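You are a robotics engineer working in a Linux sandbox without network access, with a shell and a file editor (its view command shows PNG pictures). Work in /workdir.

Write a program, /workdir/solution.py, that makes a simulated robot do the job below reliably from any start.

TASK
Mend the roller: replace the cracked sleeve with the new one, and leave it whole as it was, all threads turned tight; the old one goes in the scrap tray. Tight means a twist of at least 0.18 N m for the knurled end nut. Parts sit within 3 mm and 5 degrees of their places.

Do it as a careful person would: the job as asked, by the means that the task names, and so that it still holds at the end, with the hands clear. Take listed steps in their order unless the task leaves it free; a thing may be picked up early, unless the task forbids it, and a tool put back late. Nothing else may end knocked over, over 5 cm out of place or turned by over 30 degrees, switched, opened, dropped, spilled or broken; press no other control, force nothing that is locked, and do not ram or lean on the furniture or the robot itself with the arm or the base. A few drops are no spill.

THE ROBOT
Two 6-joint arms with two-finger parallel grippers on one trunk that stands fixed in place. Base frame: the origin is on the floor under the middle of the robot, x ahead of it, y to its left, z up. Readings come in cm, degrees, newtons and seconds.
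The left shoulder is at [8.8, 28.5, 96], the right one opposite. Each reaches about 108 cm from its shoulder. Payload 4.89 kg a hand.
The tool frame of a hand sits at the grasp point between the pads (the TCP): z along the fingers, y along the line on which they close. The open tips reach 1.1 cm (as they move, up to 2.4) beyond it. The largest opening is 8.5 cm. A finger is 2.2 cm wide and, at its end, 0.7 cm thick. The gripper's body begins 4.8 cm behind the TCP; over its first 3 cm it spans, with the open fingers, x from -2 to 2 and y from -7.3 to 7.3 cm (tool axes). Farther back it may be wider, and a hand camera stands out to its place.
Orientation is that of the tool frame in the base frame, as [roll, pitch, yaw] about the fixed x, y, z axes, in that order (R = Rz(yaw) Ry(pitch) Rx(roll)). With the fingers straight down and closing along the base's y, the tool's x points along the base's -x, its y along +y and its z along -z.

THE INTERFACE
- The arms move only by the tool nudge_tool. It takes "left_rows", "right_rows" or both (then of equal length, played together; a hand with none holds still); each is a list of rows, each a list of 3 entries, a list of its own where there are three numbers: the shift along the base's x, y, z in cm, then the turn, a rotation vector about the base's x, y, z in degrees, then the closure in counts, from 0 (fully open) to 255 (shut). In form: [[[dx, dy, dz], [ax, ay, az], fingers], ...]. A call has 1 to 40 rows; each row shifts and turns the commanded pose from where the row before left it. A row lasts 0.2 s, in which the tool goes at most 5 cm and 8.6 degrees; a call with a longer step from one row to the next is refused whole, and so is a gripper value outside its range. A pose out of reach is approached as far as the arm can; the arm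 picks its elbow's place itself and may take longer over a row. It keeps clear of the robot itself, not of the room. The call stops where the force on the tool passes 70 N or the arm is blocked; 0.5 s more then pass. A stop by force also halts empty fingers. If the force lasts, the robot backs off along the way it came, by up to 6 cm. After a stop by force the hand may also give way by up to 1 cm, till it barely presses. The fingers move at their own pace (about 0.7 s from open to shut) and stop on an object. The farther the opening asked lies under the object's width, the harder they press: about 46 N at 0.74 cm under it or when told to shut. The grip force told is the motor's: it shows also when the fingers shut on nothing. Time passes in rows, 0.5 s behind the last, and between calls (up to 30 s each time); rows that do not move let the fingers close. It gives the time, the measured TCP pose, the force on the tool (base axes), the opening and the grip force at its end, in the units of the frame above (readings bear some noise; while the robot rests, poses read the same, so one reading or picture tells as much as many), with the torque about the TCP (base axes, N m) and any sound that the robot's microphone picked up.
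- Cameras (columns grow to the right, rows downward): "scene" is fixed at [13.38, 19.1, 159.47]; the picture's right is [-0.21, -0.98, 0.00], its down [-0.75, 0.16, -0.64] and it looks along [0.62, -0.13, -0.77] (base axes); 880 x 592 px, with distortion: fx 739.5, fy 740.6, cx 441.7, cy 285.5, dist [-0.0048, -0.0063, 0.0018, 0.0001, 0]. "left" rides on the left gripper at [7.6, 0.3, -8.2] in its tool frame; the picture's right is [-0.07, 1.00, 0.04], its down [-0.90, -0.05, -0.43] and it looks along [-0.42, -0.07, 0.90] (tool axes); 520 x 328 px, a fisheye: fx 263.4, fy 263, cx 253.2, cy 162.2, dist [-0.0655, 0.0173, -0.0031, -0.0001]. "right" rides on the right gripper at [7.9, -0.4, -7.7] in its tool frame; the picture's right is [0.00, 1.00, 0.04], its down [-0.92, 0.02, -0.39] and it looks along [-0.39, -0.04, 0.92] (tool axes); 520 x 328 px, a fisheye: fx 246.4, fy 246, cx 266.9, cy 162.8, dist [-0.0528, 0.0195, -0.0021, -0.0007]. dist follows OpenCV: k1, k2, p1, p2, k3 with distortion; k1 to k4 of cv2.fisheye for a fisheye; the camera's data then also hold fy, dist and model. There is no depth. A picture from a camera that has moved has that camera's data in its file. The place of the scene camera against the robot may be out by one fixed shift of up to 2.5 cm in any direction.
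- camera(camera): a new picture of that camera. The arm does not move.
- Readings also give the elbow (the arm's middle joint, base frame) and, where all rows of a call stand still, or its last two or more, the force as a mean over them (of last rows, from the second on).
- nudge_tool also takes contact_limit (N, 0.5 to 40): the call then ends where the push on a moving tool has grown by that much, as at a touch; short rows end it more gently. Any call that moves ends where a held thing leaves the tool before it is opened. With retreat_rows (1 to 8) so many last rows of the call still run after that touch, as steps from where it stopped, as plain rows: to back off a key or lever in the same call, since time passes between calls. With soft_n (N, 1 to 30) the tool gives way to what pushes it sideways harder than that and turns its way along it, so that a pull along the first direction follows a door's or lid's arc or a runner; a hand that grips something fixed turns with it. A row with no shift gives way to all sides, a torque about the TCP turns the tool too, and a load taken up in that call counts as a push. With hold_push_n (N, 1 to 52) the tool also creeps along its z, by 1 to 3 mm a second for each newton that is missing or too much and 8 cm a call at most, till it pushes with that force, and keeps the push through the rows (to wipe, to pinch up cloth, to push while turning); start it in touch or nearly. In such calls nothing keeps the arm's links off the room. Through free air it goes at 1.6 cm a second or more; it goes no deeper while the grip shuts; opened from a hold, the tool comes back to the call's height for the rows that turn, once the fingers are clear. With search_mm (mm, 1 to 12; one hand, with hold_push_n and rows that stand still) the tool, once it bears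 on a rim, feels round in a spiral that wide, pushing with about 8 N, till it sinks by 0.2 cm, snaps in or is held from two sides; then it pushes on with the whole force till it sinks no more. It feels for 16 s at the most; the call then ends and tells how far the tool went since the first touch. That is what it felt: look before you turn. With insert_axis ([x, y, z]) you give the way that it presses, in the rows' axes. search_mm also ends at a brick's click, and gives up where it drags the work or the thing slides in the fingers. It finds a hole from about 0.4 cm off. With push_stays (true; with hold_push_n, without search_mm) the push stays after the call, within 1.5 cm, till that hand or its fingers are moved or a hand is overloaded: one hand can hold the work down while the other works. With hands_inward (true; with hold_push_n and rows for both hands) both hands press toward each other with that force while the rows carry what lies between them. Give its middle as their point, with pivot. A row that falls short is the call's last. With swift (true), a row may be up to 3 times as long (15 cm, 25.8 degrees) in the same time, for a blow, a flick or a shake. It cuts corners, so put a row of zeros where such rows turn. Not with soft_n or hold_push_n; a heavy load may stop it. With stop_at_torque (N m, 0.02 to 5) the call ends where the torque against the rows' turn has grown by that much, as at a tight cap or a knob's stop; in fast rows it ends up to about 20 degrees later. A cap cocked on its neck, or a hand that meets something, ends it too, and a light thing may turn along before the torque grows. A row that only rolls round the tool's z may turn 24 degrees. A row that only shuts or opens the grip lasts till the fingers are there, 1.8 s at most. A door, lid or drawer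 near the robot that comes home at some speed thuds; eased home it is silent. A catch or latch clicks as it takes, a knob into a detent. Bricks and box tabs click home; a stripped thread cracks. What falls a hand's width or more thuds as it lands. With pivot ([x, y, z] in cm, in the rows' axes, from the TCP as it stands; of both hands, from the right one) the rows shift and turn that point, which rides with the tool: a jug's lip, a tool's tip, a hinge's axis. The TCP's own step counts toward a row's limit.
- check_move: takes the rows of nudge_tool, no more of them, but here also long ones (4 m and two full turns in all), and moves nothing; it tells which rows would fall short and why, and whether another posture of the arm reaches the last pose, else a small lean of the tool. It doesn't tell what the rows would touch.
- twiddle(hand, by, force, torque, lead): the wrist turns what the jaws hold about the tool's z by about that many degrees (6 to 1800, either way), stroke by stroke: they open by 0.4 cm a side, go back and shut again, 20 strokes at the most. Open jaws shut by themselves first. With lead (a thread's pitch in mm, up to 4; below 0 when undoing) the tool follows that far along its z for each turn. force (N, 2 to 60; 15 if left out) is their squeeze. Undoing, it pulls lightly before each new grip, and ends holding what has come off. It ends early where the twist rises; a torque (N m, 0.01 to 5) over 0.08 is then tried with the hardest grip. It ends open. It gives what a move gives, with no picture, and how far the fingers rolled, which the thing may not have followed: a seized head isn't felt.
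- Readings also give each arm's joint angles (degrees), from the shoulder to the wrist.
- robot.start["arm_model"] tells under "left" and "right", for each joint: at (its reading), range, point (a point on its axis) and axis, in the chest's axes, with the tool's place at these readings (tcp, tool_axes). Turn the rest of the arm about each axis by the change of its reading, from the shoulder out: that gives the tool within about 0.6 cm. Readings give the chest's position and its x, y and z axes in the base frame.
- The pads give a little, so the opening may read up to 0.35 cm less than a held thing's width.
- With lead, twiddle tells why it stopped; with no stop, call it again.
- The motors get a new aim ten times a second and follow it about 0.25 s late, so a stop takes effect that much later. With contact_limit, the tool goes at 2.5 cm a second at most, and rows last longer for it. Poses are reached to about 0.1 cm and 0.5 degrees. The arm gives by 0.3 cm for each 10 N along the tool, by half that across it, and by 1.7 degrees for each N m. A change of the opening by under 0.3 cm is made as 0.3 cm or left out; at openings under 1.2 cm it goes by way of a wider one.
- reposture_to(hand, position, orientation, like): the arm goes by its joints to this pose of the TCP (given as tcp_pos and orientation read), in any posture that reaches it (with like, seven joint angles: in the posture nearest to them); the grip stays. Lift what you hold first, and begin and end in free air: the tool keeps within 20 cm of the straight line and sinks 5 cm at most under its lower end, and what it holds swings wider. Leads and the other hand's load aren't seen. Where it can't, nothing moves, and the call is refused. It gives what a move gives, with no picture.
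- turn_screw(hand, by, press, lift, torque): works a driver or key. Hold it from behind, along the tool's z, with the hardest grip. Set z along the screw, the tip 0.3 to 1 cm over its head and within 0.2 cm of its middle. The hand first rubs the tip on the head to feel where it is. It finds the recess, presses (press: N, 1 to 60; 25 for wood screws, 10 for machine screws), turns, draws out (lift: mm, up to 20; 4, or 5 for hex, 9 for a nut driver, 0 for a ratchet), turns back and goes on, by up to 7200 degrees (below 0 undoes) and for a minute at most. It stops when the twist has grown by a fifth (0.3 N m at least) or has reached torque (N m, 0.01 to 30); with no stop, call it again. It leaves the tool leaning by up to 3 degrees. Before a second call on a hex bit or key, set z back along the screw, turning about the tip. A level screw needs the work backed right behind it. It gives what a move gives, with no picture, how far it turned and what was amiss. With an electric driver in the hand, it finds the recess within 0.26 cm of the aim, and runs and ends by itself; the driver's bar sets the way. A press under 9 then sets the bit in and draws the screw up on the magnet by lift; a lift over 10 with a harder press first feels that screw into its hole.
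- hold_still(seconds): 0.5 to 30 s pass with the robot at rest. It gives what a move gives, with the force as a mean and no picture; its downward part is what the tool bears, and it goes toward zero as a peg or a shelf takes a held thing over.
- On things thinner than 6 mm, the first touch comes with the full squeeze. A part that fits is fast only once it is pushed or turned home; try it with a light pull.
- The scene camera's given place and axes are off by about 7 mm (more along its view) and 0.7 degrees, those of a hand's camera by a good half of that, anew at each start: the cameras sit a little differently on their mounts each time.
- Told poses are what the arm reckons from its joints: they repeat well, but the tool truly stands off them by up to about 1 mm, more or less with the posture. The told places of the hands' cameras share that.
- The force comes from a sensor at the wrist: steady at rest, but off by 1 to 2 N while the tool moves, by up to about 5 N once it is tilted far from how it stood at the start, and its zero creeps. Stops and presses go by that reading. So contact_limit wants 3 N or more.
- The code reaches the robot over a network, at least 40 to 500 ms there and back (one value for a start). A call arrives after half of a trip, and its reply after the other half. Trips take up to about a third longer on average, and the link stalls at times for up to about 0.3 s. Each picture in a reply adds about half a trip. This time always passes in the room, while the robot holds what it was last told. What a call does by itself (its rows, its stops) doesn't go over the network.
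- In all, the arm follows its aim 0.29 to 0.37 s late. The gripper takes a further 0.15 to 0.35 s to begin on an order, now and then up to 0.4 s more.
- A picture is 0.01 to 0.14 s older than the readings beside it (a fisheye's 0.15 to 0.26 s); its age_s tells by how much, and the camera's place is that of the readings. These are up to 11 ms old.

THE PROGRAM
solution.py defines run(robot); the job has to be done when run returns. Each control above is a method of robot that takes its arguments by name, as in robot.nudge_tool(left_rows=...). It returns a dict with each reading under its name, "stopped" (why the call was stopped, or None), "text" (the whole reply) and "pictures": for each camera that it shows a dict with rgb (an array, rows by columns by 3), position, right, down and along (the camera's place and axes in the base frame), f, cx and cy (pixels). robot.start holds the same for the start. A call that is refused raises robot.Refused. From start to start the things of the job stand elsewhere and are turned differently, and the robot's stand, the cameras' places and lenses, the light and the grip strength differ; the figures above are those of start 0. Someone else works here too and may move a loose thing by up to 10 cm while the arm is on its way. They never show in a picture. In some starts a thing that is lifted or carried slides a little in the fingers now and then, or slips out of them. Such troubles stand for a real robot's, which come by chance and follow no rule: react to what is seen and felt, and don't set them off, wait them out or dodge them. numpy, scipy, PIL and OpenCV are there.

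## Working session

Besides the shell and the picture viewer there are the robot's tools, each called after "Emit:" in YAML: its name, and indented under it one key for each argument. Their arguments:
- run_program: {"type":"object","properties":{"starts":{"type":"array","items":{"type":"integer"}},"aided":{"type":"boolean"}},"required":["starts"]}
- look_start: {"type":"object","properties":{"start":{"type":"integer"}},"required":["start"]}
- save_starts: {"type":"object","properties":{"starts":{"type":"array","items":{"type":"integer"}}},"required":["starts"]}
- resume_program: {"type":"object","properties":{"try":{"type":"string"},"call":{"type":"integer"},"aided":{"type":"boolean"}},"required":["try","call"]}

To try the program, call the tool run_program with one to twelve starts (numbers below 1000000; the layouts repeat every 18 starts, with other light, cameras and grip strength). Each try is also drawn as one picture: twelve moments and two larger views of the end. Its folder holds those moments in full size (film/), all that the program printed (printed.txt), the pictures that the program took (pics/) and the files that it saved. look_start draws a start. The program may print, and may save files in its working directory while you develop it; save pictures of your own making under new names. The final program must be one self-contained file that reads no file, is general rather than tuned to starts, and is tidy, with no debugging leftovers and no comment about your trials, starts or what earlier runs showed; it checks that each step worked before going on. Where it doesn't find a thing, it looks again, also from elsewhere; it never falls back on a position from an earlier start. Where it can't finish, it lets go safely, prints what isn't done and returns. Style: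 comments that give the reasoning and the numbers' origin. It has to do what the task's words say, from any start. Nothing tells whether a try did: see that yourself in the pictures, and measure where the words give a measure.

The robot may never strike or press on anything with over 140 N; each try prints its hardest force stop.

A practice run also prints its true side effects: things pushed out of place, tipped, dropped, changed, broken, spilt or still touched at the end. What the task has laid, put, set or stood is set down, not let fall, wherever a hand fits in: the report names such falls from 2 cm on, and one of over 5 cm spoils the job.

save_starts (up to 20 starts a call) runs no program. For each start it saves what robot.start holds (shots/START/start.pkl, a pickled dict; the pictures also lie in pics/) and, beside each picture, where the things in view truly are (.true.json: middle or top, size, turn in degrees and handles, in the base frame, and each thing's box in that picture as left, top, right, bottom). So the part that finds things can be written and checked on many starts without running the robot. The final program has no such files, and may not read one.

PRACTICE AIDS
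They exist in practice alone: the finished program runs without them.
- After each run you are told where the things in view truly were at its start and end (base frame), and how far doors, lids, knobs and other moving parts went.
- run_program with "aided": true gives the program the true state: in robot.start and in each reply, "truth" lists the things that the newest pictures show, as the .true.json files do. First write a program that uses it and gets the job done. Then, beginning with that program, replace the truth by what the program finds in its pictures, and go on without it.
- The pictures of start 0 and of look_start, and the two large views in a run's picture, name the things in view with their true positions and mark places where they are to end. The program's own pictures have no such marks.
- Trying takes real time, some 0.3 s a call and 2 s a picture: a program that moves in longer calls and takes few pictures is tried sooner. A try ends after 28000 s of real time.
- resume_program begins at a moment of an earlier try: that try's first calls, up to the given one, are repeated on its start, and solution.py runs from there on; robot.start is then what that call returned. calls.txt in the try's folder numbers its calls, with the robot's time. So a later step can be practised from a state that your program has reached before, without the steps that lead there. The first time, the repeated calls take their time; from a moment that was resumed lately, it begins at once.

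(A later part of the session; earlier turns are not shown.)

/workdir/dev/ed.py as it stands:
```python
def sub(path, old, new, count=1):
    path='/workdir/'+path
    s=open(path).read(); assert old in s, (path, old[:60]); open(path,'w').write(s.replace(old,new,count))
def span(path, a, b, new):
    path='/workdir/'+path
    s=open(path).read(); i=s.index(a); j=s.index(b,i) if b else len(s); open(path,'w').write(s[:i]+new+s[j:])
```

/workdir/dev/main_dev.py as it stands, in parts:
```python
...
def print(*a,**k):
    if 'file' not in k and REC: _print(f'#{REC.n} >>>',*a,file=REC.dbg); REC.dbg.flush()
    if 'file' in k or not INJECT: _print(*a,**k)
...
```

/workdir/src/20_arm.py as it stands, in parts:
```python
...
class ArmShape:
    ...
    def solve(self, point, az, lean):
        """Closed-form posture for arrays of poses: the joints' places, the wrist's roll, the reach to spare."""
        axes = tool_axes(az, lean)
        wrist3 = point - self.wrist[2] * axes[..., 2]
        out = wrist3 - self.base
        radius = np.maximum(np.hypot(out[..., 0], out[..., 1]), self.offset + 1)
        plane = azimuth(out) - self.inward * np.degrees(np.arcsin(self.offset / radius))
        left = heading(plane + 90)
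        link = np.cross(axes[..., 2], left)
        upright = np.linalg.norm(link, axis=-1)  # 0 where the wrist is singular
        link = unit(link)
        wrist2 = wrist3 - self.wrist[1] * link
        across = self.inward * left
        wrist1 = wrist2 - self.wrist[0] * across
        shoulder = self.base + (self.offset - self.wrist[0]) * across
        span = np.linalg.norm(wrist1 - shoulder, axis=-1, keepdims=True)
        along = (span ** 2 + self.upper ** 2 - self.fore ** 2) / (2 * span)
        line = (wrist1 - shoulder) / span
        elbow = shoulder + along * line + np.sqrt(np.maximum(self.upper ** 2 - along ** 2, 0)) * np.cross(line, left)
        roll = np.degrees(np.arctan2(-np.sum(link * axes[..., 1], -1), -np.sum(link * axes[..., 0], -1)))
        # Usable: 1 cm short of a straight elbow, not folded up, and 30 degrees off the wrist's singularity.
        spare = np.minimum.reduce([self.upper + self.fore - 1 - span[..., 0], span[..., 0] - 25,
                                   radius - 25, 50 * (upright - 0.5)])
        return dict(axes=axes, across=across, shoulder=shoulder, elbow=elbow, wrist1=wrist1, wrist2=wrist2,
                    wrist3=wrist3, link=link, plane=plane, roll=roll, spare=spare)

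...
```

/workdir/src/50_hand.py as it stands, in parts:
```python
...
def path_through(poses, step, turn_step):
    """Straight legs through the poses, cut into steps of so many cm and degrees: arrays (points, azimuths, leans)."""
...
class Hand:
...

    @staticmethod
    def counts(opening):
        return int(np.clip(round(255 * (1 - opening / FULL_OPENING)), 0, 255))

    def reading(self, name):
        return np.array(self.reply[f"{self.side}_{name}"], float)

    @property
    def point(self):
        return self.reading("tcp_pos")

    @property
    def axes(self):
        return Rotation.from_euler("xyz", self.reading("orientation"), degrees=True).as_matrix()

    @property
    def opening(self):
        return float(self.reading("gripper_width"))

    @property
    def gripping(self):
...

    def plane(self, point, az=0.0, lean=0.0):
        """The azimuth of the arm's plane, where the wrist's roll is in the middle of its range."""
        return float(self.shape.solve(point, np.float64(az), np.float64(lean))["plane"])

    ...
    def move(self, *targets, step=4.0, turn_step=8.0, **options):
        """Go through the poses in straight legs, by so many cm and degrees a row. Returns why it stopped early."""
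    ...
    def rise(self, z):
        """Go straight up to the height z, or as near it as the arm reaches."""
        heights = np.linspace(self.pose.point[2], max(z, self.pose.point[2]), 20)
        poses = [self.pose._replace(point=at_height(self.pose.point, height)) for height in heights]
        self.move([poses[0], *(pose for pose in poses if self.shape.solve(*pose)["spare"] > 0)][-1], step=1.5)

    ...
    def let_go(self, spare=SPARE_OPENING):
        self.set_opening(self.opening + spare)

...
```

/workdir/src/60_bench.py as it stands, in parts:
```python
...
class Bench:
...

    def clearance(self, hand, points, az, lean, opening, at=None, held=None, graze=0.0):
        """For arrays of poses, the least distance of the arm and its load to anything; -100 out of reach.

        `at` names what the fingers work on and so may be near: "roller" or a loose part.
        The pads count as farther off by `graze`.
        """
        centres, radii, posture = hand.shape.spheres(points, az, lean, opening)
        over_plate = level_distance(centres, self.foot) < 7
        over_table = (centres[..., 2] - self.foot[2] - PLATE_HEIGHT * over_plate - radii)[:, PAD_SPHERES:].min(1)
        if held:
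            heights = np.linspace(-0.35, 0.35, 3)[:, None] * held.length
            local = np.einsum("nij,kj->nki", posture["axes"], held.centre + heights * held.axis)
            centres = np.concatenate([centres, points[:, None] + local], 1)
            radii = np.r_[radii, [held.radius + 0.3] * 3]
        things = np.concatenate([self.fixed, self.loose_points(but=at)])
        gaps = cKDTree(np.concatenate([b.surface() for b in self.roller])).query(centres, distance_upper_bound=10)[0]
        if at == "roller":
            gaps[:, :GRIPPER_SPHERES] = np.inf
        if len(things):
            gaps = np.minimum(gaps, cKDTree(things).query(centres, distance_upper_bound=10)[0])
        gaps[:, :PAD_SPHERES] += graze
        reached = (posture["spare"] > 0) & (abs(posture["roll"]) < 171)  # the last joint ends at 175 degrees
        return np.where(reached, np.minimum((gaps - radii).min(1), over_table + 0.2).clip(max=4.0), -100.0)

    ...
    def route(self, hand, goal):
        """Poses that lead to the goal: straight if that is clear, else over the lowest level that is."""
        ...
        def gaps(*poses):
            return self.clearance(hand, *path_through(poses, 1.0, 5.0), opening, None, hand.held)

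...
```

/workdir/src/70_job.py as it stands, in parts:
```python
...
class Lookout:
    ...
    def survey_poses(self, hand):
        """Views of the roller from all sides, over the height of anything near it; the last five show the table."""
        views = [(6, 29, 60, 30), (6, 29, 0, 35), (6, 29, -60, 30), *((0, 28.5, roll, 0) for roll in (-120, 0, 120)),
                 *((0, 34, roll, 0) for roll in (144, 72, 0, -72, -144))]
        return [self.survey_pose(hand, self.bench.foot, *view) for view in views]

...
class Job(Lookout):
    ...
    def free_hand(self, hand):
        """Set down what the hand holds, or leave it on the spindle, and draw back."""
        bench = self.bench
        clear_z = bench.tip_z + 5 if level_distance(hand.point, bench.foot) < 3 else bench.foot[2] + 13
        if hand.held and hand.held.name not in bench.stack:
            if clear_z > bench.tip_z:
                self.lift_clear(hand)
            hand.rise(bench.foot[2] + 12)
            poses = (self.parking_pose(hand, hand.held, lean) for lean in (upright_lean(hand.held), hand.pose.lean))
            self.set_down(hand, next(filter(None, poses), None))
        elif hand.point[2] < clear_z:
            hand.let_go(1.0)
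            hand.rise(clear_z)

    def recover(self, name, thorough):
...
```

```bash
cd /workdir && cat dev/t29.py dev/inject.py dev/cfg.py dev/t27.py dev/ed.py dev/cache.py dev/short.sh; cat dev/main_dev.py dev/rec.py; ls runs | tail -30
```

```text
from t22 import *
import re
run='019_start4'; j=job_of(run); b=j.bench; P,B=load_run(run); b.stack=B['stack']; b.loose={}; T=P[-1].data['truth']
for n in ('nut','handle','old sleeve'): b.loose[n]=Body(n,np.array(T[TN[n]]['centre']),UP,b.size)
L=open(f'../runs/{run}/log.txt').read().split('\n'); h=j.hands[0]
for k in (189,190,192,193,195,196,217):
    m=re.search(r'(\[[-\d., ]+,[-\d., ]+\]) (\[[-\d., ]+\]) F.* w (\S+)',L[k])
    if not m: continue
    h.reply={'right_tcp_pos':eval(m[1]),'right_orientation':eval(m[2]),'right_gripper_width':float(m[3])}; h.adopt_measured(); p=h.pose
    c,r,J=h.shape.spheres(p.point[None],np.array([p.az]),np.array([p.lean]),h.opening)
    g=cKDTree(np.concatenate([x.surface() for x in b.roller])).query(c[0])[0]-r; g2=cKDTree(np.r_[b.fixed,b.loose_points()]).query(c[0])[0]-r
    print(k+1,p,g.min().round(1),g.argmin(),g2.min().round(1),g2.argmin(),J['spare'],J['roll'])

def INJECT(job):
    fit=job.fit; done=set()
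    def messy(name):
        b=job.bench; rng=np.random.default_rng(int(b.foot[0]*100)+len(done)+SEED)
        if name in done or name not in MESSY or name not in b.loose or b.loose[name].axis[2]<0.99: return fit(name)
        done.add(name); mode=rng.choice(MESSY[name]); h=job.hands[0]
        if mode=='no': return fit(name)
        for _ in range(200):
            l0,l1={'flip':(42.,-68.),'roll':[(25.,-65.),(40.,-50.)][rng.integers(2)],'edge':[(40.,40.),(-40.,-40.)][rng.integers(2)]}[mode]; G=b.grips(h,b.loose[name],l0)
            if not G: continue
            g=G[0]; p=b.lane+np.r_[rng.normal(0,6,2),0]; azs=None; z=0.1
            if mode=='roll':
                board=b.fixed[-36*24:][:36]; target=[b.foot,board[level_distance(board,p).argmin()],board[level_distance(board,p).argmin()],*[x.centre for x in b.loose.values() if x.name not in(name,'old sleeve')]]; target=target[rng.integers(len(target))]
                d=heading(azimuth(target-p)+rng.normal(0,4)); azs=azimuth(d)+np.array([90,-90])
                if b.to_edge(p+20*d)<3 and target is not b.foot: continue
            if mode=='edge':
                a=job.robot.start['truth']; a=[x for x in a if x['name']=='cracked sleeve'][0]['yaw']+90*rng.integers(4); p=b.foot+heading(a)*(4.5+0.3)+heading(a+90)*rng.uniform(-3,3); z=0.7
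            elif level_distance(p,b.foot)<9: continue
            pose=b.best_pose(h,g.held,p+UP*(hang(g.held,l1)+z),l1,6,name,azs,placing=mode!='edge')
            if pose and b.to_edge(p)>10: break
        else: return fit(name)
        job.pick_up(g); job.travel(h,shifted(pose,4*UP)); h.lower(pose.point[2]); r=h.held.radius
        if mode=='roll':
            w=min(8.5,2*r+3); h.set_opening(w); q=shifted(h.pose,d*(w/2-r+1.0)); h.move(q,shifted(q,5*UP),step=3)
        else: h.let_go(); h.rise(h.point[2]+4)
        job.robot.hold_still(seconds=2)
        raise Trouble(f'INJECTED {name} {mode} {p[:2]}')
    job.fit=messy
    pick=job.pick_up
    def pick2(g):
        if not g.width: print('cramped',g.held.name,g.hand.side,g.held.centre[:2],g.held.axis,g.pose.lean)
        pick(g)
    job.pick_up=pick2
SEED=0; MESSY={'new sleeve':['roll','no'],'flange':['flip','flip','edge'],'collar':['roll','roll','edge'],'handle':['roll','no'],'nut':['roll','roll','edge']}
from lib import *
import sys
def work(run):
    P,B=load_run(run.split('/')[-1]); out=[]
    for k,p in enumerate(P):
        if 'rec' in p.data:
            n,st,oth=p.data['rec']; t0=time.time(); r=recognise(P[k-n+1:k+1],Body(*st),[Body(*o) for o in oth]); old=note(p,'recognise')
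            out.append(f"{st[0][:3]}:"+(f"{np.linalg.norm(r.centre-old.centre):.2f},{r.axis@old.axis:.2f}" if r and old else f"{bool(old)}/{bool(r)}")+f"({time.time()-t0:.0f})")
    return run[8:]+' '+' '.join(out)
from multiprocessing import Pool
print(*Pool(2).map(work,sys.argv[1:]),sep='\n')
def sub(path, old, new, count=1):
    path='/workdir/'+path
    s=open(path).read(); assert old in s, (path, old[:60]); open(path,'w').write(s.replace(old,new,count))
def span(path, a, b, new):
    path='/workdir/'+path
    s=open(path).read(); i=s.index(a); j=s.index(b,i) if b else len(s); open(path,'w').write(s[:i]+new+s[j:])
from lib import *
RUNS={i:(glob.glob(f'/workdir/runs/01[467]_start{i}') and sorted(glob.glob(f'/workdir/runs/01[467]_start{i}'))[-1].split('/')[-1]) for i in range(18)}
def survey(i):
    f=f'/workdir/dev/cache/{i}.pkl'
    import os
    if not os.path.exists(f):
        P,B=load_run(RUNS.get(i,i)); k=[n for n,p in enumerate(P) if any(x[0]=='calibrated' for x in p.data.get('notes',[]))][0]
        pics=P[k-10:k+1]; m=Matches(pics); T={}
        for p in P[::-1]: T.update(p.data['truth'])
        pickle.dump(dict(shots=[p.data for p in pics],scene=P[0].data,B=B,cloud=m.cloud(),T=T,start={k:v for k,v in pickle.load(open(f'/workdir/runs/{RUNS.get(i,i)}/start.pkl','rb')).items() if k!='pictures'}),open(f,'wb'))
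    d=pickle.load(open(f,'rb')); d['pics']=[Picture(s,(s['tcp'],s['Rt'],s['width'])) for s in d['shots']]
    for p in d['pics']: p.remount(d['B']['mounts'][p.data['cam']])
    return d
def job_of(i):
    d=survey(i); B=d['B']; job=Job(FakeRobot(d['start'])); job.bench=b=Bench(B['foot'],B['size']); job.hands.sort(key=lambda h:h.side!=B['main']); pics=d['pics']
    b.loose['new sleeve']=Body('new sleeve',np.array(d['T']['new sleeve']['centre']),UP,b.size)
    b.map_table(*bare_table(pics,b.foot,b.bodies()))
    try: b.fixed=standing_things(pics,d['cloud'],b.foot,b.bodies())
    except TypeError: b.fixed=standing_things(d['cloud'],b.foot,b.bodies())
    job.map_tray(pics); job.pics=pics; job.d=d
    return job
if __name__=='__main__':
  for i in range(18):
    d=survey(i); l=d['T'].get('leaflet'); print(i,RUNS[i],d['B']['main'],d['B']['foot'],len(d['cloud']),l and (l['centre'],l['size'],l['yaw']))
date; cd /workdir/dev; for r in ../runs/$1*; do echo "== $r $(grep 's1 spot' $r/dbg.txt | awk '{print $NF}')"; grep -E ">>>|Error|recognise" $r/dbg.txt | sed -E 's/ t[0-9]+ / /; s/(tilt [0-9]+\/[0-9]+).*/\1/; s/>>> (Trouble: )?//; s/err \[[^]]*\] //; s/recognise /R /; s/(ax \[[^]]*\]).*/\1/' | cut -c1-100 | uniq -f1 | tr '\n' '|'; echo; done
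TRUE_NAMES={'nut':'knurled end nut','handle':'roller handle','collar':'brass collar','flange':'end flange','old sleeve':'cracked sleeve','new sleeve':'new sleeve'}
REC=None; FIT=[None]; INJECT=None
def debug(tag,name,body,*rest):
    r=REC; t=r.truth.get(TRUE_NAMES.get(name)); e=''
    if t is not None and r.shots and TRUE_NAMES[name] in r.shots[-1]['fresh']:
        e=f"err {body.centre-t['centre']} tilt {np.degrees(np.arccos(np.clip(body.axis[2],-1,1))):.0f}/{t['tilt']}" if body is not None else f"NONE true {t['centre']} {t['tilt']}"
    elif name: e=f"at {body.centre} ax {body.axis}" if body is not None else 'NONE'
    if r.shots: r.shots[-1].setdefault('notes',[]).append((tag,name,None if body is None else tuple(body))); r.shots[-1]['tag']=f'{tag} {name}'
    print(f"#{r.n} t{r.last['clock']:.0f} s{len(r.shots)-1} {tag} {name} {e}",*[('%.2f'%x if isinstance(x,(float,np.floating)) else x) for x in rest],file=r.dbg); r.dbg.flush()
def _wrap(owner,fname,after):
    f=owner[fname] if isinstance(owner,dict) else getattr(owner,fname)
    def g(*a,**k):
        out=f(*a,**k); after(out,*a); return out
    if isinstance(owner,dict): owner[fname]=g
    else: setattr(owner,fname,g)
_G=globals()
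_wrap(_G,'fit_outlines',lambda o,*a:FIT.__setitem__(0,o))
_wrap(_G,'find_again',lambda o,p,b,*a:debug('find_again',b.name,o,FIT[0].support))
_wrap(_G,'recognise',lambda o,p,b,*a:(REC.shots[-1].update(rec=(len(p),tuple(b),[tuple(x) for x in a[0]])),debug('recognise',b.name,o,b.centre,o and o.axis)))
_wrap(_G,'find_on_spindle',lambda o,p,r,b:debug('on_spindle',b.name,o,FIT[0].support,colour_share([p],FIT[0].bodies[0]),FIT[0].bodies[0].centre[2]-b.centre[2]))
_wrap(_G,'measure_held',lambda o,p,b:debug('held',b.name,o,'' if o is b else f'MOVED {o.centre-b.centre}'))
_wrap(_G,'spot',lambda o,p,pat,*a:debug('spot','',None,pat[0][0],len(p),*o))
_wrap(_G,'changed_places',lambda o,*a:debug('changed','',None,a[4].name,[x[:2].round(1).tolist() for x in o[:4]],len(o)))
_wrap(Lookout,'calibrate',lambda o,s,h,*a:debug('calibrated','',None,h.side,FIT[0].support,o[0],o[1],h.mount[:3]))
_wrap(Lookout,'travel',lambda o,s,h,g:np.linalg.norm(h.point-g.point)>0.2 and debug('miss','',None,h.point-g.point))
_wrap(Hand,'look',lambda o,h:REC.shots[-1].update(mount=h.mount.copy(),load=tuple(h.load) if h.held else None,stack=list(JOB.bench.stack) if JOB.bench else None))
_print=print
def print(*a,**k):
    if 'file' not in k and REC: _print(f'#{REC.n} >>>',*a,file=REC.dbg); REC.dbg.flush()
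    if 'file' in k or not INJECT: _print(*a,**k)
_run=run; _init=Job.__init__
def _init2(s,r):
    global JOB
    _init(s,r); JOB=s
    if INJECT: INJECT(s)
Job.__init__=_init2
def run(robot):
    global REC
    REC=robot=Rec(robot); robot.dbg=open('dbg.txt','w')
    try: _run(robot)
    except Exception as e:
        import traceback; traceback.print_exc(file=robot.dbg); _print('FAILED',repr(e)[:200]); robot.dbg.flush()
    finally:
        robot.save(); job=JOB
        if job.bench: _pk.dump({**{k:v for k,v in vars(job.bench).items() if k!='loose'},'mounts':{h.side:h.mount for h in job.hands},'main':job.hands[0].side},open('bench.pkl','wb'))


# ---- development only: records pictures and calls
import pickle as _pk
np.set_printoptions(precision=2, suppress=True, linewidth=170)
class Rec:
    def __init__(s, robot):
        s._r=robot; s.start=robot.start; s.Refused=robot.Refused; s.shots=[]; s.truth={}; s.tag=''; s.log=open('log.txt','w'); s._t(robot.start); s.last=dict(robot.start); s.n=0
    def _t(s,rep):
        s.fresh=[]
        for x in rep.get('truth') or []: s.truth[x['name']]=x; s.fresh.append(x['name'])
    def __getattr__(s,name):
        f=getattr(s._r,name)
        def call(**k):
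            rep=f(**k); s._t(rep); s.last.update(rep); l=s.last; s.n+=1
            if name=='camera':
                c=k['camera']; pic=dict(rep['pictures'][c]); pic.update(tag=s.tag,cam=c,truth=dict(s.truth),fresh=s.fresh,clock=l['clock'],call=s.n)
                if c!='scene': pic.update(tcp=np.array(l[c+'_tcp_pos']),Rt=Rotation.from_euler('xyz',l[c+'_orientation'],degrees=True).as_matrix(),width=l[c+'_gripper_width'])
                s.shots.append(pic); print(s.n,l['clock'],'camera',c,'shot',len(s.shots)-1,file=s.log)
            else:
                h=k.get('hand') or ('left' if 'left_rows' in k else 'right'); rows=k.get(h+'_rows',[])
                o={a:b for a,b in k.items() if 'rows' not in a and a!='hand'}
                print(s.n,l['clock'],name[:5],h[0],len(rows),np.sum([r[0] for r in rows],0),o or '',l[h+'_tcp_pos'],l[h+'_orientation'],'F',l[h+'_ft_force'],'T',l[h+'_ft_torque'],'w',l[h+'_gripper_width'],l[h+'_grasp_force'],(rep['stopped'] or '')[:110],file=s.log)
            s.log.flush()
            return rep
        return call
    def save(s): _pk.dump(s.shots,open('shots.pkl','wb')); _pk.dump(s.start,open('start.pkl','wb'))
017_start13
017_start14
017_start15
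017_start16
017_start17
017_start2
017_start4
017_start5
017_start6
017_start7
018_start0
018_start1
018_start10
018_start11
018_start13
018_start15
018_start17
018_start2
018_start3
018_start5
018_start6
018_start8
019_start0
019_start10
019_start14
019_start15
019_start2
019_start4
019_start5
019_start7
```

```bash
cd /workdir/dev && cat > e_fix1.py <<'EOF'
from ed import *
sub('src/20_arm.py','''        # Usable: 1 cm short of a straight elbow, not folded up, and 30 degrees off the wrist's singularity.
        spare = np.minimum.reduce([self.upper + self.fore - 1 - span[..., 0], span[..., 0] - 25,
                                   radius - 25, 50 * (upright - 0.5)])''','''        # Usable: 1 cm short of a straight elbow, not folded up, 30 degrees off the wrist's singularity,
        # and 4 degrees short of the last joint's end.
        spare = np.minimum.reduce([self.upper + self.fore - 1 - span[..., 0], span[..., 0] - 25,
                                   radius - 25, 50 * (upright - 0.5), 171 - abs(roll)])''')
sub('src/50_hand.py','''    def plane(self, point, az=0.0, lean=0.0):''','''    @property
    def least_spare(self):
        """The reach that a way from here has to leave: a stop may have left the arm just outside its margin."""
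        return min(float(self.shape.solve(*self.pose)["spare"]) - 0.3, 0.0)

    def plane(self, point, az=0.0, lean=0.0):''')
sub('src/50_hand.py','''        self.move([poses[0], *(pose for pose in poses if self.shape.solve(*pose)["spare"] > 0)][-1], step=1.5)''',
'''        self.move([pose for pose in poses if self.shape.solve(*pose)["spare"] > self.least_spare][-1], step=1.5)''')
sub('src/60_bench.py','at=None, held=None, graze=0.0):','at=None, held=None, graze=0.0, least_spare=0.0):')
sub('src/60_bench.py','''        reached = (posture["spare"] > 0) & (abs(posture["roll"]) < 171)  # the last joint ends at 175 degrees
        return np.where(reached, np.minimum((gaps - radii).min(1), over_table + 0.2).clip(max=4.0), -100.0)''',
'''        least = np.minimum((gaps - radii).min(1), over_table + 0.2).clip(max=4.0)
        return np.where(posture["spare"] > least_spare, least, -100.0)''')
sub('src/60_bench.py','''            return self.clearance(hand, *path_through(poses, 1.0, 5.0), opening, None, hand.held)''',
'''            return self.clearance(hand, *path_through(poses, 1.0, 5.0), opening, held=hand.held, least_spare=hand.least_spare)''')
sub('src/70_job.py','''        elif hand.point[2] < clear_z:
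            hand.let_go(1.0)
            hand.rise(clear_z)''','''        elif hand.point[2] < clear_z:
            if hand.held or hand.gripping:
                hand.let_go(1.0)
            hand.rise(clear_z)''')
EOF
python3 e_fix1.py; cat lib.py | head -40
cat >> t29.py <<'EOF'
    try: print('route',j.bench.route(h,j.survey_poses(h)[-5]))
    except Trouble as e: print(e)
EOF
time python3 t29.py; grep -h recognise ../runs/01[89]*/dbg.txt | cut -c1-150
```

```text
import glob,json,pickle,time
exec(''.join(open(f).read() for f in sorted(glob.glob('/workdir/src/*.py'))))
from mont import mont
np.set_printoptions(precision=2, suppress=True, linewidth=170)
def load_start(i):
    s=pickle.load(open(f'/workdir/shots/{i}/start.pkl','rb')); T={}
    for c in ['scene','left','right']:
        for t in json.load(open(f'/workdir/shots/{i}/pics/000_{c}.true.json'))['things']: T.setdefault(t['name'],t)
    return s,T
def load_shots(run):
    S=pickle.load(open(f'/workdir/runs/{run}/shots.pkl','rb'))
    return [Picture(d,(d['tcp'],d['Rt'],d['width']) if d['cam']!='scene' else None) for d in S]
def overlay(pic,bodies,others=(),centre=None,half=(60,60),zoom=4,flip=True):
    c=pic.project(bodies[-1].centre if centre is None else centre); o=np.round(c-half)
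    M=np.array([[zoom,0,-o[0]*zoom],[0,zoom,-o[1]*zoom]],float)
    im=cv2.warpAffine(pic.rgb,M,(int(2*half[0]*zoom),int(2*half[1]*zoom)),flags=cv2.INTER_CUBIC)
    for k,b in enumerate(bodies):
        pts,_=visible_outline(pic,b,[*bodies[:k],*bodies[k+1:],*others])
        for q in (pic.project(pts)-o)*zoom: cv2.circle(im,tuple(np.round(q).astype(int)),1,(0,255,0),-1)
    return np.ascontiguousarray(im[::-1,::-1]) if flip and pic.fisheye else im
FULL=['old sleeve','flange','collar','handle','nut']
def true_roller(i):
    s,T=load_start(i%18); z0=T['new sleeve']['foot_top_z'][0]
    zs=[z0,T['cracked sleeve']['foot_top_z'][0]]+[T[n]['foot_top_z'][1] for n in ('cracked sleeve','end flange','brass collar','roller handle','knurled end nut','new sleeve')]
    return np.polyfit([0,6.6,14.6,15.9,16.8,21.3,23,8],zs,1)
TN={'nut':'knurled end nut','handle':'roller handle','collar':'brass collar','flange':'end flange','old sleeve':'cracked sleeve','new sleeve':'new sleeve'}
def debug(*a): pass
def load_run(run):
    P=load_shots(run); B=pickle.load(open(f'/workdir/runs/{run}/bench.pkl','rb'))
    for p in P:
        if p.data['cam']!='scene': p.remount(B['mounts'][p.data['cam']])
    return P,B
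def note(p,tag):
    for t,n,b in p.data.get('notes',[]):
        if t==tag and b is not None: return Body(*b)
class FakeRobot:
    def __init__(s,start): s.start=start
def load_job(run,shot=-1):
    P,B=load_run(run); job=Job(FakeRobot(pickle.load(open(f'/workdir/runs/{run}/start.pkl','rb'))))
    job.bench=b=Bench(B['foot'],B['size']); vars(b).update({k:v for k,v in B.items() if k!='mounts'})
190 Pose(point=array([72.94, 15.81, 75.79]), az=np.float64(-53.75343328677469), lean=np.float64(-50.10024245253722)) 1.8 10 1.7 17 [2.3] [-65.74]
the right arm has no clear path to [ 65.9   9.3 107.2]
191 Pose(point=array([74.95, 17.22, 80.74]), az=np.float64(-53.75320914573006), lean=np.float64(-50.00024289868062)) 3.7 10 2.5 11 [-0.2] [-66.37]
route [Pose(point=array([74.95, 17.22, 84.51]), az=np.float64(-53.75320914573006), lean=np.float64(-50.00024289868062)), Pose(point=array([ 77.6 ,   5.08, 100.23]), az=np.float64(-53.75320914573006), lean=np.float64(-0.0)), Pose(point=array([ 64.42,   0.39, 100.23]), az=174.78372729980399, lean=np.float64(0.0)), Pose(point=array([ 65.91,   9.31, 116.12]), az=174.78372729980399, lean=0.0), Pose(point=array([ 65.91,   9.31, 107.24]), az=174.78372729980399, lean=0.0)]
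193 Pose(point=array([74.95, 17.21, 80.74]), az=np.float64(-53.75343328677468), lean=np.float64(-50.10024245253722)) 3.3 10 2.2 11 [-0.2] [-66.3]
route [Pose(point=array([74.95, 17.21, 84.51]), az=np.float64(-53.75343328677468), lean=np.float64(-50.10024245253722)), Pose(point=array([ 77.6 ,   5.07, 100.23]), az=np.float64(-53.75343328677468), lean=np.float64(-0.0)), Pose(point=array([ 64.42,   0.39, 100.23]), az=174.78372729980399, lean=np.float64(0.0)), Pose(point=array([ 65.91,   9.31, 116.12]), az=174.78372729980399, lean=0.0), Pose(point=array([ 65.91,   9.31, 107.24]), az=174.78372729980399, lean=0.0)]
194 Pose(point=array([74.95, 17.22, 80.74]), az=np.float64(-53.75343328677469), lean=np.float64(-50.10024245253722)) 3.3 10 2.1 11 [-0.2] [-66.3]
route [Pose(point=array([74.95, 17.22, 84.51]), az=np.float64(-53.75343328677469), lean=np.float64(-50.10024245253722)), Pose(point=array([ 77.6 ,   5.08, 100.23]), az=np.float64(-53.75343328677469), lean=np.float64(-0.0)), Pose(point=array([ 64.42,   0.39, 100.23]), az=174.78372729980399, lean=np.float64(0.0)), Pose(point=array([ 65.91,   9.31, 116.12]), az=174.78372729980399, lean=0.0), Pose(point=array([ 65.91,   9.31, 107.24]), az=174.78372729980399, lean=0.0)]
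196 Pose(point=array([74.95, 17.22, 80.74]), az=np.float64(-53.75343328677469), lean=np.float64(-50.10024245253722)) 2.9 10 1.9 11 [-0.2] [-66.3]
route [Pose(point=array([74.95, 17.22, 84.51]), az=np.float64(-53.75343328677469), lean=np.float64(-50.10024245253722)), Pose(point=array([ 77.6 ,   5.08, 100.23]), az=np.float64(-53.75343328677469), lean=np.float64(-0.0)), Pose(point=array([ 64.42,   0.39, 100.23]), az=174.78372729980399, lean=np.float64(0.0)), Pose(point=array([ 65.91,   9.31, 116.12]), az=174.78372729980399, lean=0.0), Pose(point=array([ 65.91,   9.31, 107.24]), az=174.78372729980399, lean=0.0)]
197 Pose(point=array([74.95, 17.22, 80.74]), az=np.float64(-53.75343328677469), lean=np.float64(-50.10024245253722)) 2.9 10 1.9 11 [-0.2] [-66.3]
route [Pose(point=array([74.95, 17.22, 84.51]), az=np.float64(-53.75343328677469), lean=np.float64(-50.10024245253722)), Pose(point=array([ 77.6 ,   5.08, 100.23]), az=np.float64(-53.75343328677469), lean=np.float64(-0.0)), Pose(point=array([ 64.42,   0.39, 100.23]), az=174.78372729980399, lean=np.float64(0.0)), Pose(point=array([ 65.91,   9.31, 116.12]), az=174.78372729980399, lean=0.0), Pose(point=array([ 65.91,   9.31, 107.24]), az=174.78372729980399, lean=0.0)]
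218 Pose(point=array([74.95, 17.21, 80.74]), az=np.float64(-53.75343328677468), lean=np.float64(-50.10024245253722)) 2.3 10 1.6 11 [-0.2] [-66.3]
route [Pose(point=array([74.95, 17.21, 84.51]), az=np.float64(-53.75343328677468), lean=np.float64(-50.10024245253722)), Pose(point=array([ 77.6 ,   5.07, 100.23]), az=np.float64(-53.75343328677468), lean=np.float64(-0.0)), Pose(point=array([ 64.42,   0.39, 100.23]), az=174.78372729980399, lean=np.float64(0.0)), Pose(point=array([ 65.91,   9.31, 116.12]), az=174.78372729980399, lean=0.0), Pose(point=array([ 65.91,   9.31, 107.24]), az=174.78372729980399, lean=0.0)]
#179 t403 s50 recognise flange NONE true [63.4, 23.6, 73.3] 0 [68.86 18.98 73.27] None
#185 t419 s53 recognise flange NONE true [63.4, 23.6, 73.3] 0 [88.06 -8.02 73.27] None
#191 t436 s56 recognise flange NONE true [63.4, 23.6, 73.3] 0 [ 83.56 -15.52  73.27] None
#197 t456 s59 recognise flange NONE true [63.4, 23.6, 73.3] 0 [66.75 -2.06 73.27] None
#205 t476 s63 recognise flange err [ 0.04 -0.01 -0.01] tilt 0/0 [63.76 24.38 73.27] [0. 0. 1.]
#249 t562 s76 recognise collar err [0.06 0.05 0.01] tilt 89/90 [73.96 23.18 73.07] [-0.68  0.73  0.01]
#178 t376 s50 recognise flange err [ 0.06  0.03 -0.03] tilt 0/0 [68.36 24.83 73.56] [0. 0. 1.]
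#223 t466 s63 recognise collar at [89.64 11.7  73.37] ax [0. 0. 1.] [89.66 11.63 73.37] [0. 0. 1.]
#298 t612 s86 recognise nut err [-0.01 -0.03 -0.08] tilt 89/90 [77.66 -7.57 73.75] [0.1  0.99 0.02]
#315 t653 s91 recognise nut err [-0.01 -0.04 -0.07] tilt 0/0 [56.86  8.08 73.75] [0. 0. 1.]
#178 t407 s50 recognise flange err [ 0.02  0.01 -0.05] tilt 0/0 [86.67 23.76 72.96] [0. 0. 1.]
#227 t497 s66 recognise collar err [-0.    0.03 -0.04] tilt 0/0 [64.47 39.06 72.77] [0. 0. 1.]
#288 t615 s83 recognise nut err [0.1  0.09 0.02] tilt 90/90 [98.67 15.66 73.15] [-1.   -0.03 -0.  ]
#178 t390 s50 recognise flange err [-0.01  0.03  0.07] tilt 0/0 [75.8  11.22 74.34] [0. 0. 1.]
#184 t408 s53 recognise nut err [0.06 0.05 0.02] tilt 0/0 [59.3  29.82 74.54] [0. 0. 1.]
#228 t490 s66 recognise collar at [83.64  1.85 74.16] ax [0. 0. 1.] [83.6   1.92 74.14] [0. 0. 1.]
#301 t635 s88 recognise nut err [0.05 0.04 0.06] tilt 91/90 [99.8  -9.18 74.54] [-0.83 -0.56 -0.01]
#321 t691 s93 recognise nut err [0.05 0.07 0.05] tilt 0/0 [69.72 13.9  74.54] [0. 0. 1.]
#175 t432 s50 recognise flange err [ 0.04 -0.02  0.1 ] tilt 0/0 [78.82 -3.36 74.51] [0. 0. 1.]
#220 t537 s63 recognise collar at [72.65  8.85 74.28] ax [0. 0. 1.] [72.52  8.64 74.31] [0. 0. 1.]
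#305 t719 s88 recognise nut err [ 0.   -0.07  0.1 ] tilt 88/90 [82.12 -9.96 74.71] [0.13 0.99 0.03]
#322 t768 s93 recognise nut err [ 0.04 -0.03  0.04] tilt 0/0 [50.03  6.56 74.71] [0. 0. 1.]
#178 t438 s50 recognise flange err [-0.02  0.04  0.  ] tilt 0/0 [69.65 -4.3  72.65] [0. 0. 1.]
#223 t533 s63 recognise collar err [-0.03  0.07  0.04] tilt 90/90 [ 73.25 -13.    72.44] [ 0.08  1.   -0.  ]
#179 t431 s50 recognise flange err [ 0.09 -0.06  0.13] tilt 0/0 [76.16 16.77 73.  ] [0. 0. 1.]
#224 t527 s63 recognise collar err [ 0.06 -0.05  0.08] tilt 0/180 [78.86 12.57 72.8 ] [0. 0. 1.]
#285 t659 s80 recognise nut err [0.09 0.02 0.19] tilt 180/180 [50.66 22.47 73.2 ] [-0. -0. -1.]
#314 t721 s88 recognise nut err [ 0.06 -0.04  0.04] tilt 0/0 [52.41  8.38 73.2 ] [0. 0. 1.]
#179 t410 s50 recognise flange err [ 0.05 -0.02  0.01] tilt 0/0 [75.32 14.54 74.08] [0. 0. 1.]
#223 t499 s63 recognise collar err [ 0.07 -0.03  0.07] tilt 0/180 [60.92 14.84 73.88] [0. 0. 1.]
#308 t671 s88 recognise nut err [ 0.08 -0.02 -0.01] tilt 0/0 [53.12 25.34 74.27] [0. 0. 1.]
#185 t398 s56 recognise flange err [-0.06 -0.04 -0.04] tilt 0/0 [62.26 19.58 74.19] [0. 0. 1.]
#222 t466 s69 recognise collar err [-0.03 -0.01 -0.02] tilt 0/0 [59.56 10.58 74.  ] [0. 0. 1.]
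#283 t573 s86 recognise nut err [-0.03 -0.03 -0.01] tilt 180/180 [61.06  0.38 74.38] [-0. -0. -1.]
#312 t630 s94 recognise nut err [ 0.02  0.01 -0.12] tilt 0/0 [74.87 14.67 74.38] [0. 0. 1.]
#175 t389 s50 recognise flange err [ 0.03  0.05 -0.03] tilt 0/0 [58.54 19.34 74.37] [0. 0. 1.]
#229 t492 s65 recognise collar err [0.07 0.01 0.01] tilt 90/90 [66.64  6.44 74.17] [-0.64  0.77 -0.  ]
#178 t407 s50 recognise flange NONE true [63.4, -0.1, 73.2] 0 [55.75  6.73 73.27] None
#184 t426 s53 recognise flange NONE true [63.4, -0.1, 73.2] 0 [ 79.75 -21.47  73.27] None
#191 t446 s56 recognise flange err [ 0.03 -0.02  0.07] tilt 0/0 [62.95 -0.77 73.27] [0. 0. 1.]
#235 t533 s69 recognise collar err [-0.01  0.03  0.08] tilt 90/90 [62.05 -4.07 73.08] [ 0.03  1.   -0.  ]
#252 t574 s74 recognise collar at [51.69  0.38 73.05] ax [0. 0. 1.] [51.7   0.35 73.08] [0. 0. 1.]
#313 t694 s91 recognise nut err [0.05 0.04 0.  ] tilt 0/0 [55.45 14.53 73.47] [0. 0. 1.]
#178 t452 s50 recognise flange err [ 0.06 -0.03 -0.  ] tilt 0/0 [70.44 19.69 73.21] [0. 0. 1.]
#222 t554 s63 recognise collar err [-0.04 -0.13  0.02] tilt 0/0 [89.34 19.99 73.02] [0. 0. 1.]
#283 t688 s80 recognise nut err [ 0.08 -0.12  0.07] tilt 90/90 [97.74 14.29 73.39] [-0.63  0.77 -0.  ]
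#300 t734 s85 recognise nut err [-0.03 -0.1  -0.06] tilt 0/0 [75.37 27.92 73.39] [0. 0. 1.]
#86 t200 s22 recognise nut err [ 0.03  0.   -0.06] tilt 0/0 [77.24  7.   73.49] [0. 0. 1.]
#173 t389 s52 recognise new sleeve err [0.04 0.06 0.02] tilt 90/90 [59.54 18.1  76.53] [-0.46  0.89  0.  ]
#241 t528 s70 recognise flange err [-0.02  0.05  0.04] tilt 13/13 [65.54  4.3  73.29] [-0.14 -0.17  0.97]
#276 t593 s81 recognise flange NONE true [61.3, 3.9, 73.3] 0 [56.54  8.8  73.29] None
#282 t612 s84 recognise flange NONE true [61.3, 3.9, 73.3] 0 [88.64 -8.3  73.29] None
#289 t634 s87 recognise flange NONE true [61.3, 3.9, 73.3] 0 [ 83.24 -15.2   73.29] None
#295 t646 s90 recognise flange NONE true [61.3, 3.9, 73.3] 0 [65.38  3.85 73.29] None
#303 t666 s94 recognise flange err [ 0.05  0.08 -0.04] tilt 0/0 [61.04  4.9  73.29] [0. 0. 1.]
#349 t758 s107 recognise collar err [0.07 0.05 0.02] tilt 90/90 [69.14 24.4  73.1 ] [0.98 0.22 0.  ]
#366 t799 s112 recognise collar err [ 0.02  0.03 -0.  ] tilt 0/0 [57.2  26.94 73.1 ] [0. 0. 1.]
#408 t879 s125 recognise handle NONE true [75.1, 2.9, 74.8] 0 [ 83.24 -15.2   74.84] None
#414 t900 s128 recognise handle err [0.03 0.03 0.06] tilt 0/0 [75.44  2.8  74.84] [0. 0. 1.]
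#470 t1008 s143 recognise nut err [ 0.03  0.09 -0.11] tilt 0/20 [64.34  4.9  73.49] [0. 0. 1.]
#500 t1068 s154 recognise nut err [ 0.03  0.09 -0.08] tilt 0/20 [64.34  4.9  73.49] [0. 0. 1.]
#159 t369 s47 recognise new sleeve err [0.02 0.05 0.02] tilt 90/90 [101.37  10.86  76.14] [-0.92  0.38  0.01]
#177 t414 s53 recognise new sleeve err [0.05 0.07 0.05] tilt 90/90 [65.72 11.53 76.14] [-0.97  0.26  0.01]
#222 t510 s67 recognise new sleeve err [-0.    0.07  0.06] tilt 0/0 [82.47 19.26 76.14] [0. 0. 1.]
#281 t634 s84 recognise collar err [-0.04 -0.02 -0.03] tilt 0/0 [50.37 30.36 72.74] [0. 0. 1.]
#344 t766 s101 recognise nut err [ 0.02 -0.02  0.04] tilt 89/90 [82.47 21.66 73.13] [-0.82  0.57  0.02]
#361 t810 s106 recognise nut err [0.05 0.02 0.02] tilt 0/0 [71.72 26.99 73.13] [0. 0. 1.]
#98 t232 s26 recognise handle err [-0.01 -0.05  0.02] tilt 90/90 [ 78.05 -20.69  74.69] [-0.65  0.76 -0.01]
#210 t476 s60 recognise collar err [ 0.01 -0.02 -0.04] tilt 90/90 [63.05  0.01 72.99] [-0.71  0.71  0.  ]
#227 t510 s65 recognise collar err [ 0.02 -0.01 -0.07] tilt 0/0 [49.82 -0.2  72.99] [0. 0. 1.]
#325 t700 s90 recognise nut err [-0.05 -0.07 -0.1 ] tilt 0/17 [62.75 -5.69 73.37] [0. 0. 1.]
#190 t454 s52 recognise flange err [-0.   -0.   -0.07] tilt 9/13 [65.74 -9.1  72.63] [-0.   -0.15  0.99]
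#248 t574 s68 recognise collar err [-0.02  0.01 -0.  ] tilt 0/0 [77.14 -5.2  72.42] [0. 0. 1.]
#285 t650 s81 recognise handle err [ 0.03 -0.03  0.05] tilt 0/0 [ 78.04 -20.8   74.28] [0. 0. 1.]
#332 t756 s94 recognise nut err [0.03 0.12 0.03] tilt 91/90 [ 84.64 -10.6   72.83] [-0.26 -0.96 -0.02]
#349 t800 s99 recognise nut err [-0.   -0.   -0.05] tilt 0/0 [ 68.37 -14.73  72.83] [0. 0. 1.]
#163 t370 s46 recognise new sleeve err [0.1  0.02 0.08] tilt 90/90 [66.91 22.35 77.29] [-1.   -0.09  0.  ]
#248 t557 s68 recognise collar err [ 0.04 -0.03 -0.1 ] tilt 0/22 [65.41 -1.95 73.79] [0. 0. 1.]
#282 t626 s79 recognise collar err [ 0.09  0.04 -0.03] tilt 0/19 [65.11 -1.95 73.79] [0. 0. 1.]
#312 t685 s90 recognise collar err [ 0.09  0.01 -0.01] tilt 0/19 [65.11 -1.95 73.79] [0. 0. 1.]
#370 t807 s106 recognise handle err [ 0.06 -0.04  0.  ] tilt 90/90 [63.31 15.15 75.57] [-0.98  0.21 -0.01]
#429 t934 s122 recognise nut err [0.02 0.02 0.04] tilt 89/90 [56.71  9.45 74.18] [-0.3  -0.95  0.01]
#446 t978 s127 recognise nut err [ 0.   -0.01 -0.02] tilt 0/0 [53.42 10.4  74.18] [0. 0. 1.]
#124 t331 s34 recognise flange err [ 0.05  0.04 -0.06] tilt 0/0 [55.41  9.91 73.86] [0. 0. 1.]
#111 t254 s30 recognise collar err [0.06 0.04 0.03] tilt 0/180 [65.14 15.74 74.16] [0. 0. 1.]
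#204 t462 s58 recognise flange err [-0.   -0.02 -0.  ] tilt 0/0 [66.94 -0.16 74.36] [0. 0. 1.]
#250 t551 s71 recognise collar err [ 0.01 -0.05  0.02] tilt 0/0 [69.64 20.24 74.16] [0. 0. 1.]
#310 t673 s90 recognise handle err [ 0.02 -0.03  0.02] tilt 90/90 [57.64 23.54 75.95] [0.99 0.11 0.01]
#344 t736 s101 recognise handle err [ 0.03 -0.03  0.01] tilt 90/90 [58.84 23.54 75.95] [0.99 0.16 0.  ]
#393 t834 s117 recognise nut err [ 0.03 -0.04 -0.04] tilt 0/0 [60.04  2.84 74.56] [0. 0. 1.]
#166 t370 s47 recognise old sleeve err [-0.02  0.03  0.08] tilt 0/0 [75.58 -9.19 76.02] [0. 0. 1.]
#218 t482 s64 recognise new sleeve err [0.01 0.04 0.08] tilt 90/90 [82.78 -4.69 76.02] [0.29 0.96 0.01]
#303 t660 s86 recognise collar err [0.01 0.06 0.03] tilt 0/25 [65.98 -1.09 72.67] [0. 0. 1.]
#333 t721 s97 recognise collar err [0.01 0.08 0.03] tilt 0/25 [65.98 -1.09 72.67] [0. 0. 1.]
#379 t805 s111 recognise collar err [0.02 0.01 0.02] tilt 0/0 [ 63.28 -16.09  72.67] [0. 0. 1.]
#425 t906 s124 recognise handle err [-0.02  0.06  0.09] tilt 90/90 [77.68 -4.39 74.37] [-0.19  0.98 -0.  ]
#496 t1053 s143 recognise nut err [0.05 0.01 0.06] tilt 22/21 [70.18 -1.39 73.05] [0.02 0.37 0.93]
real	0m4.887s
user	0m4.902s
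sys	0m0.156s
```

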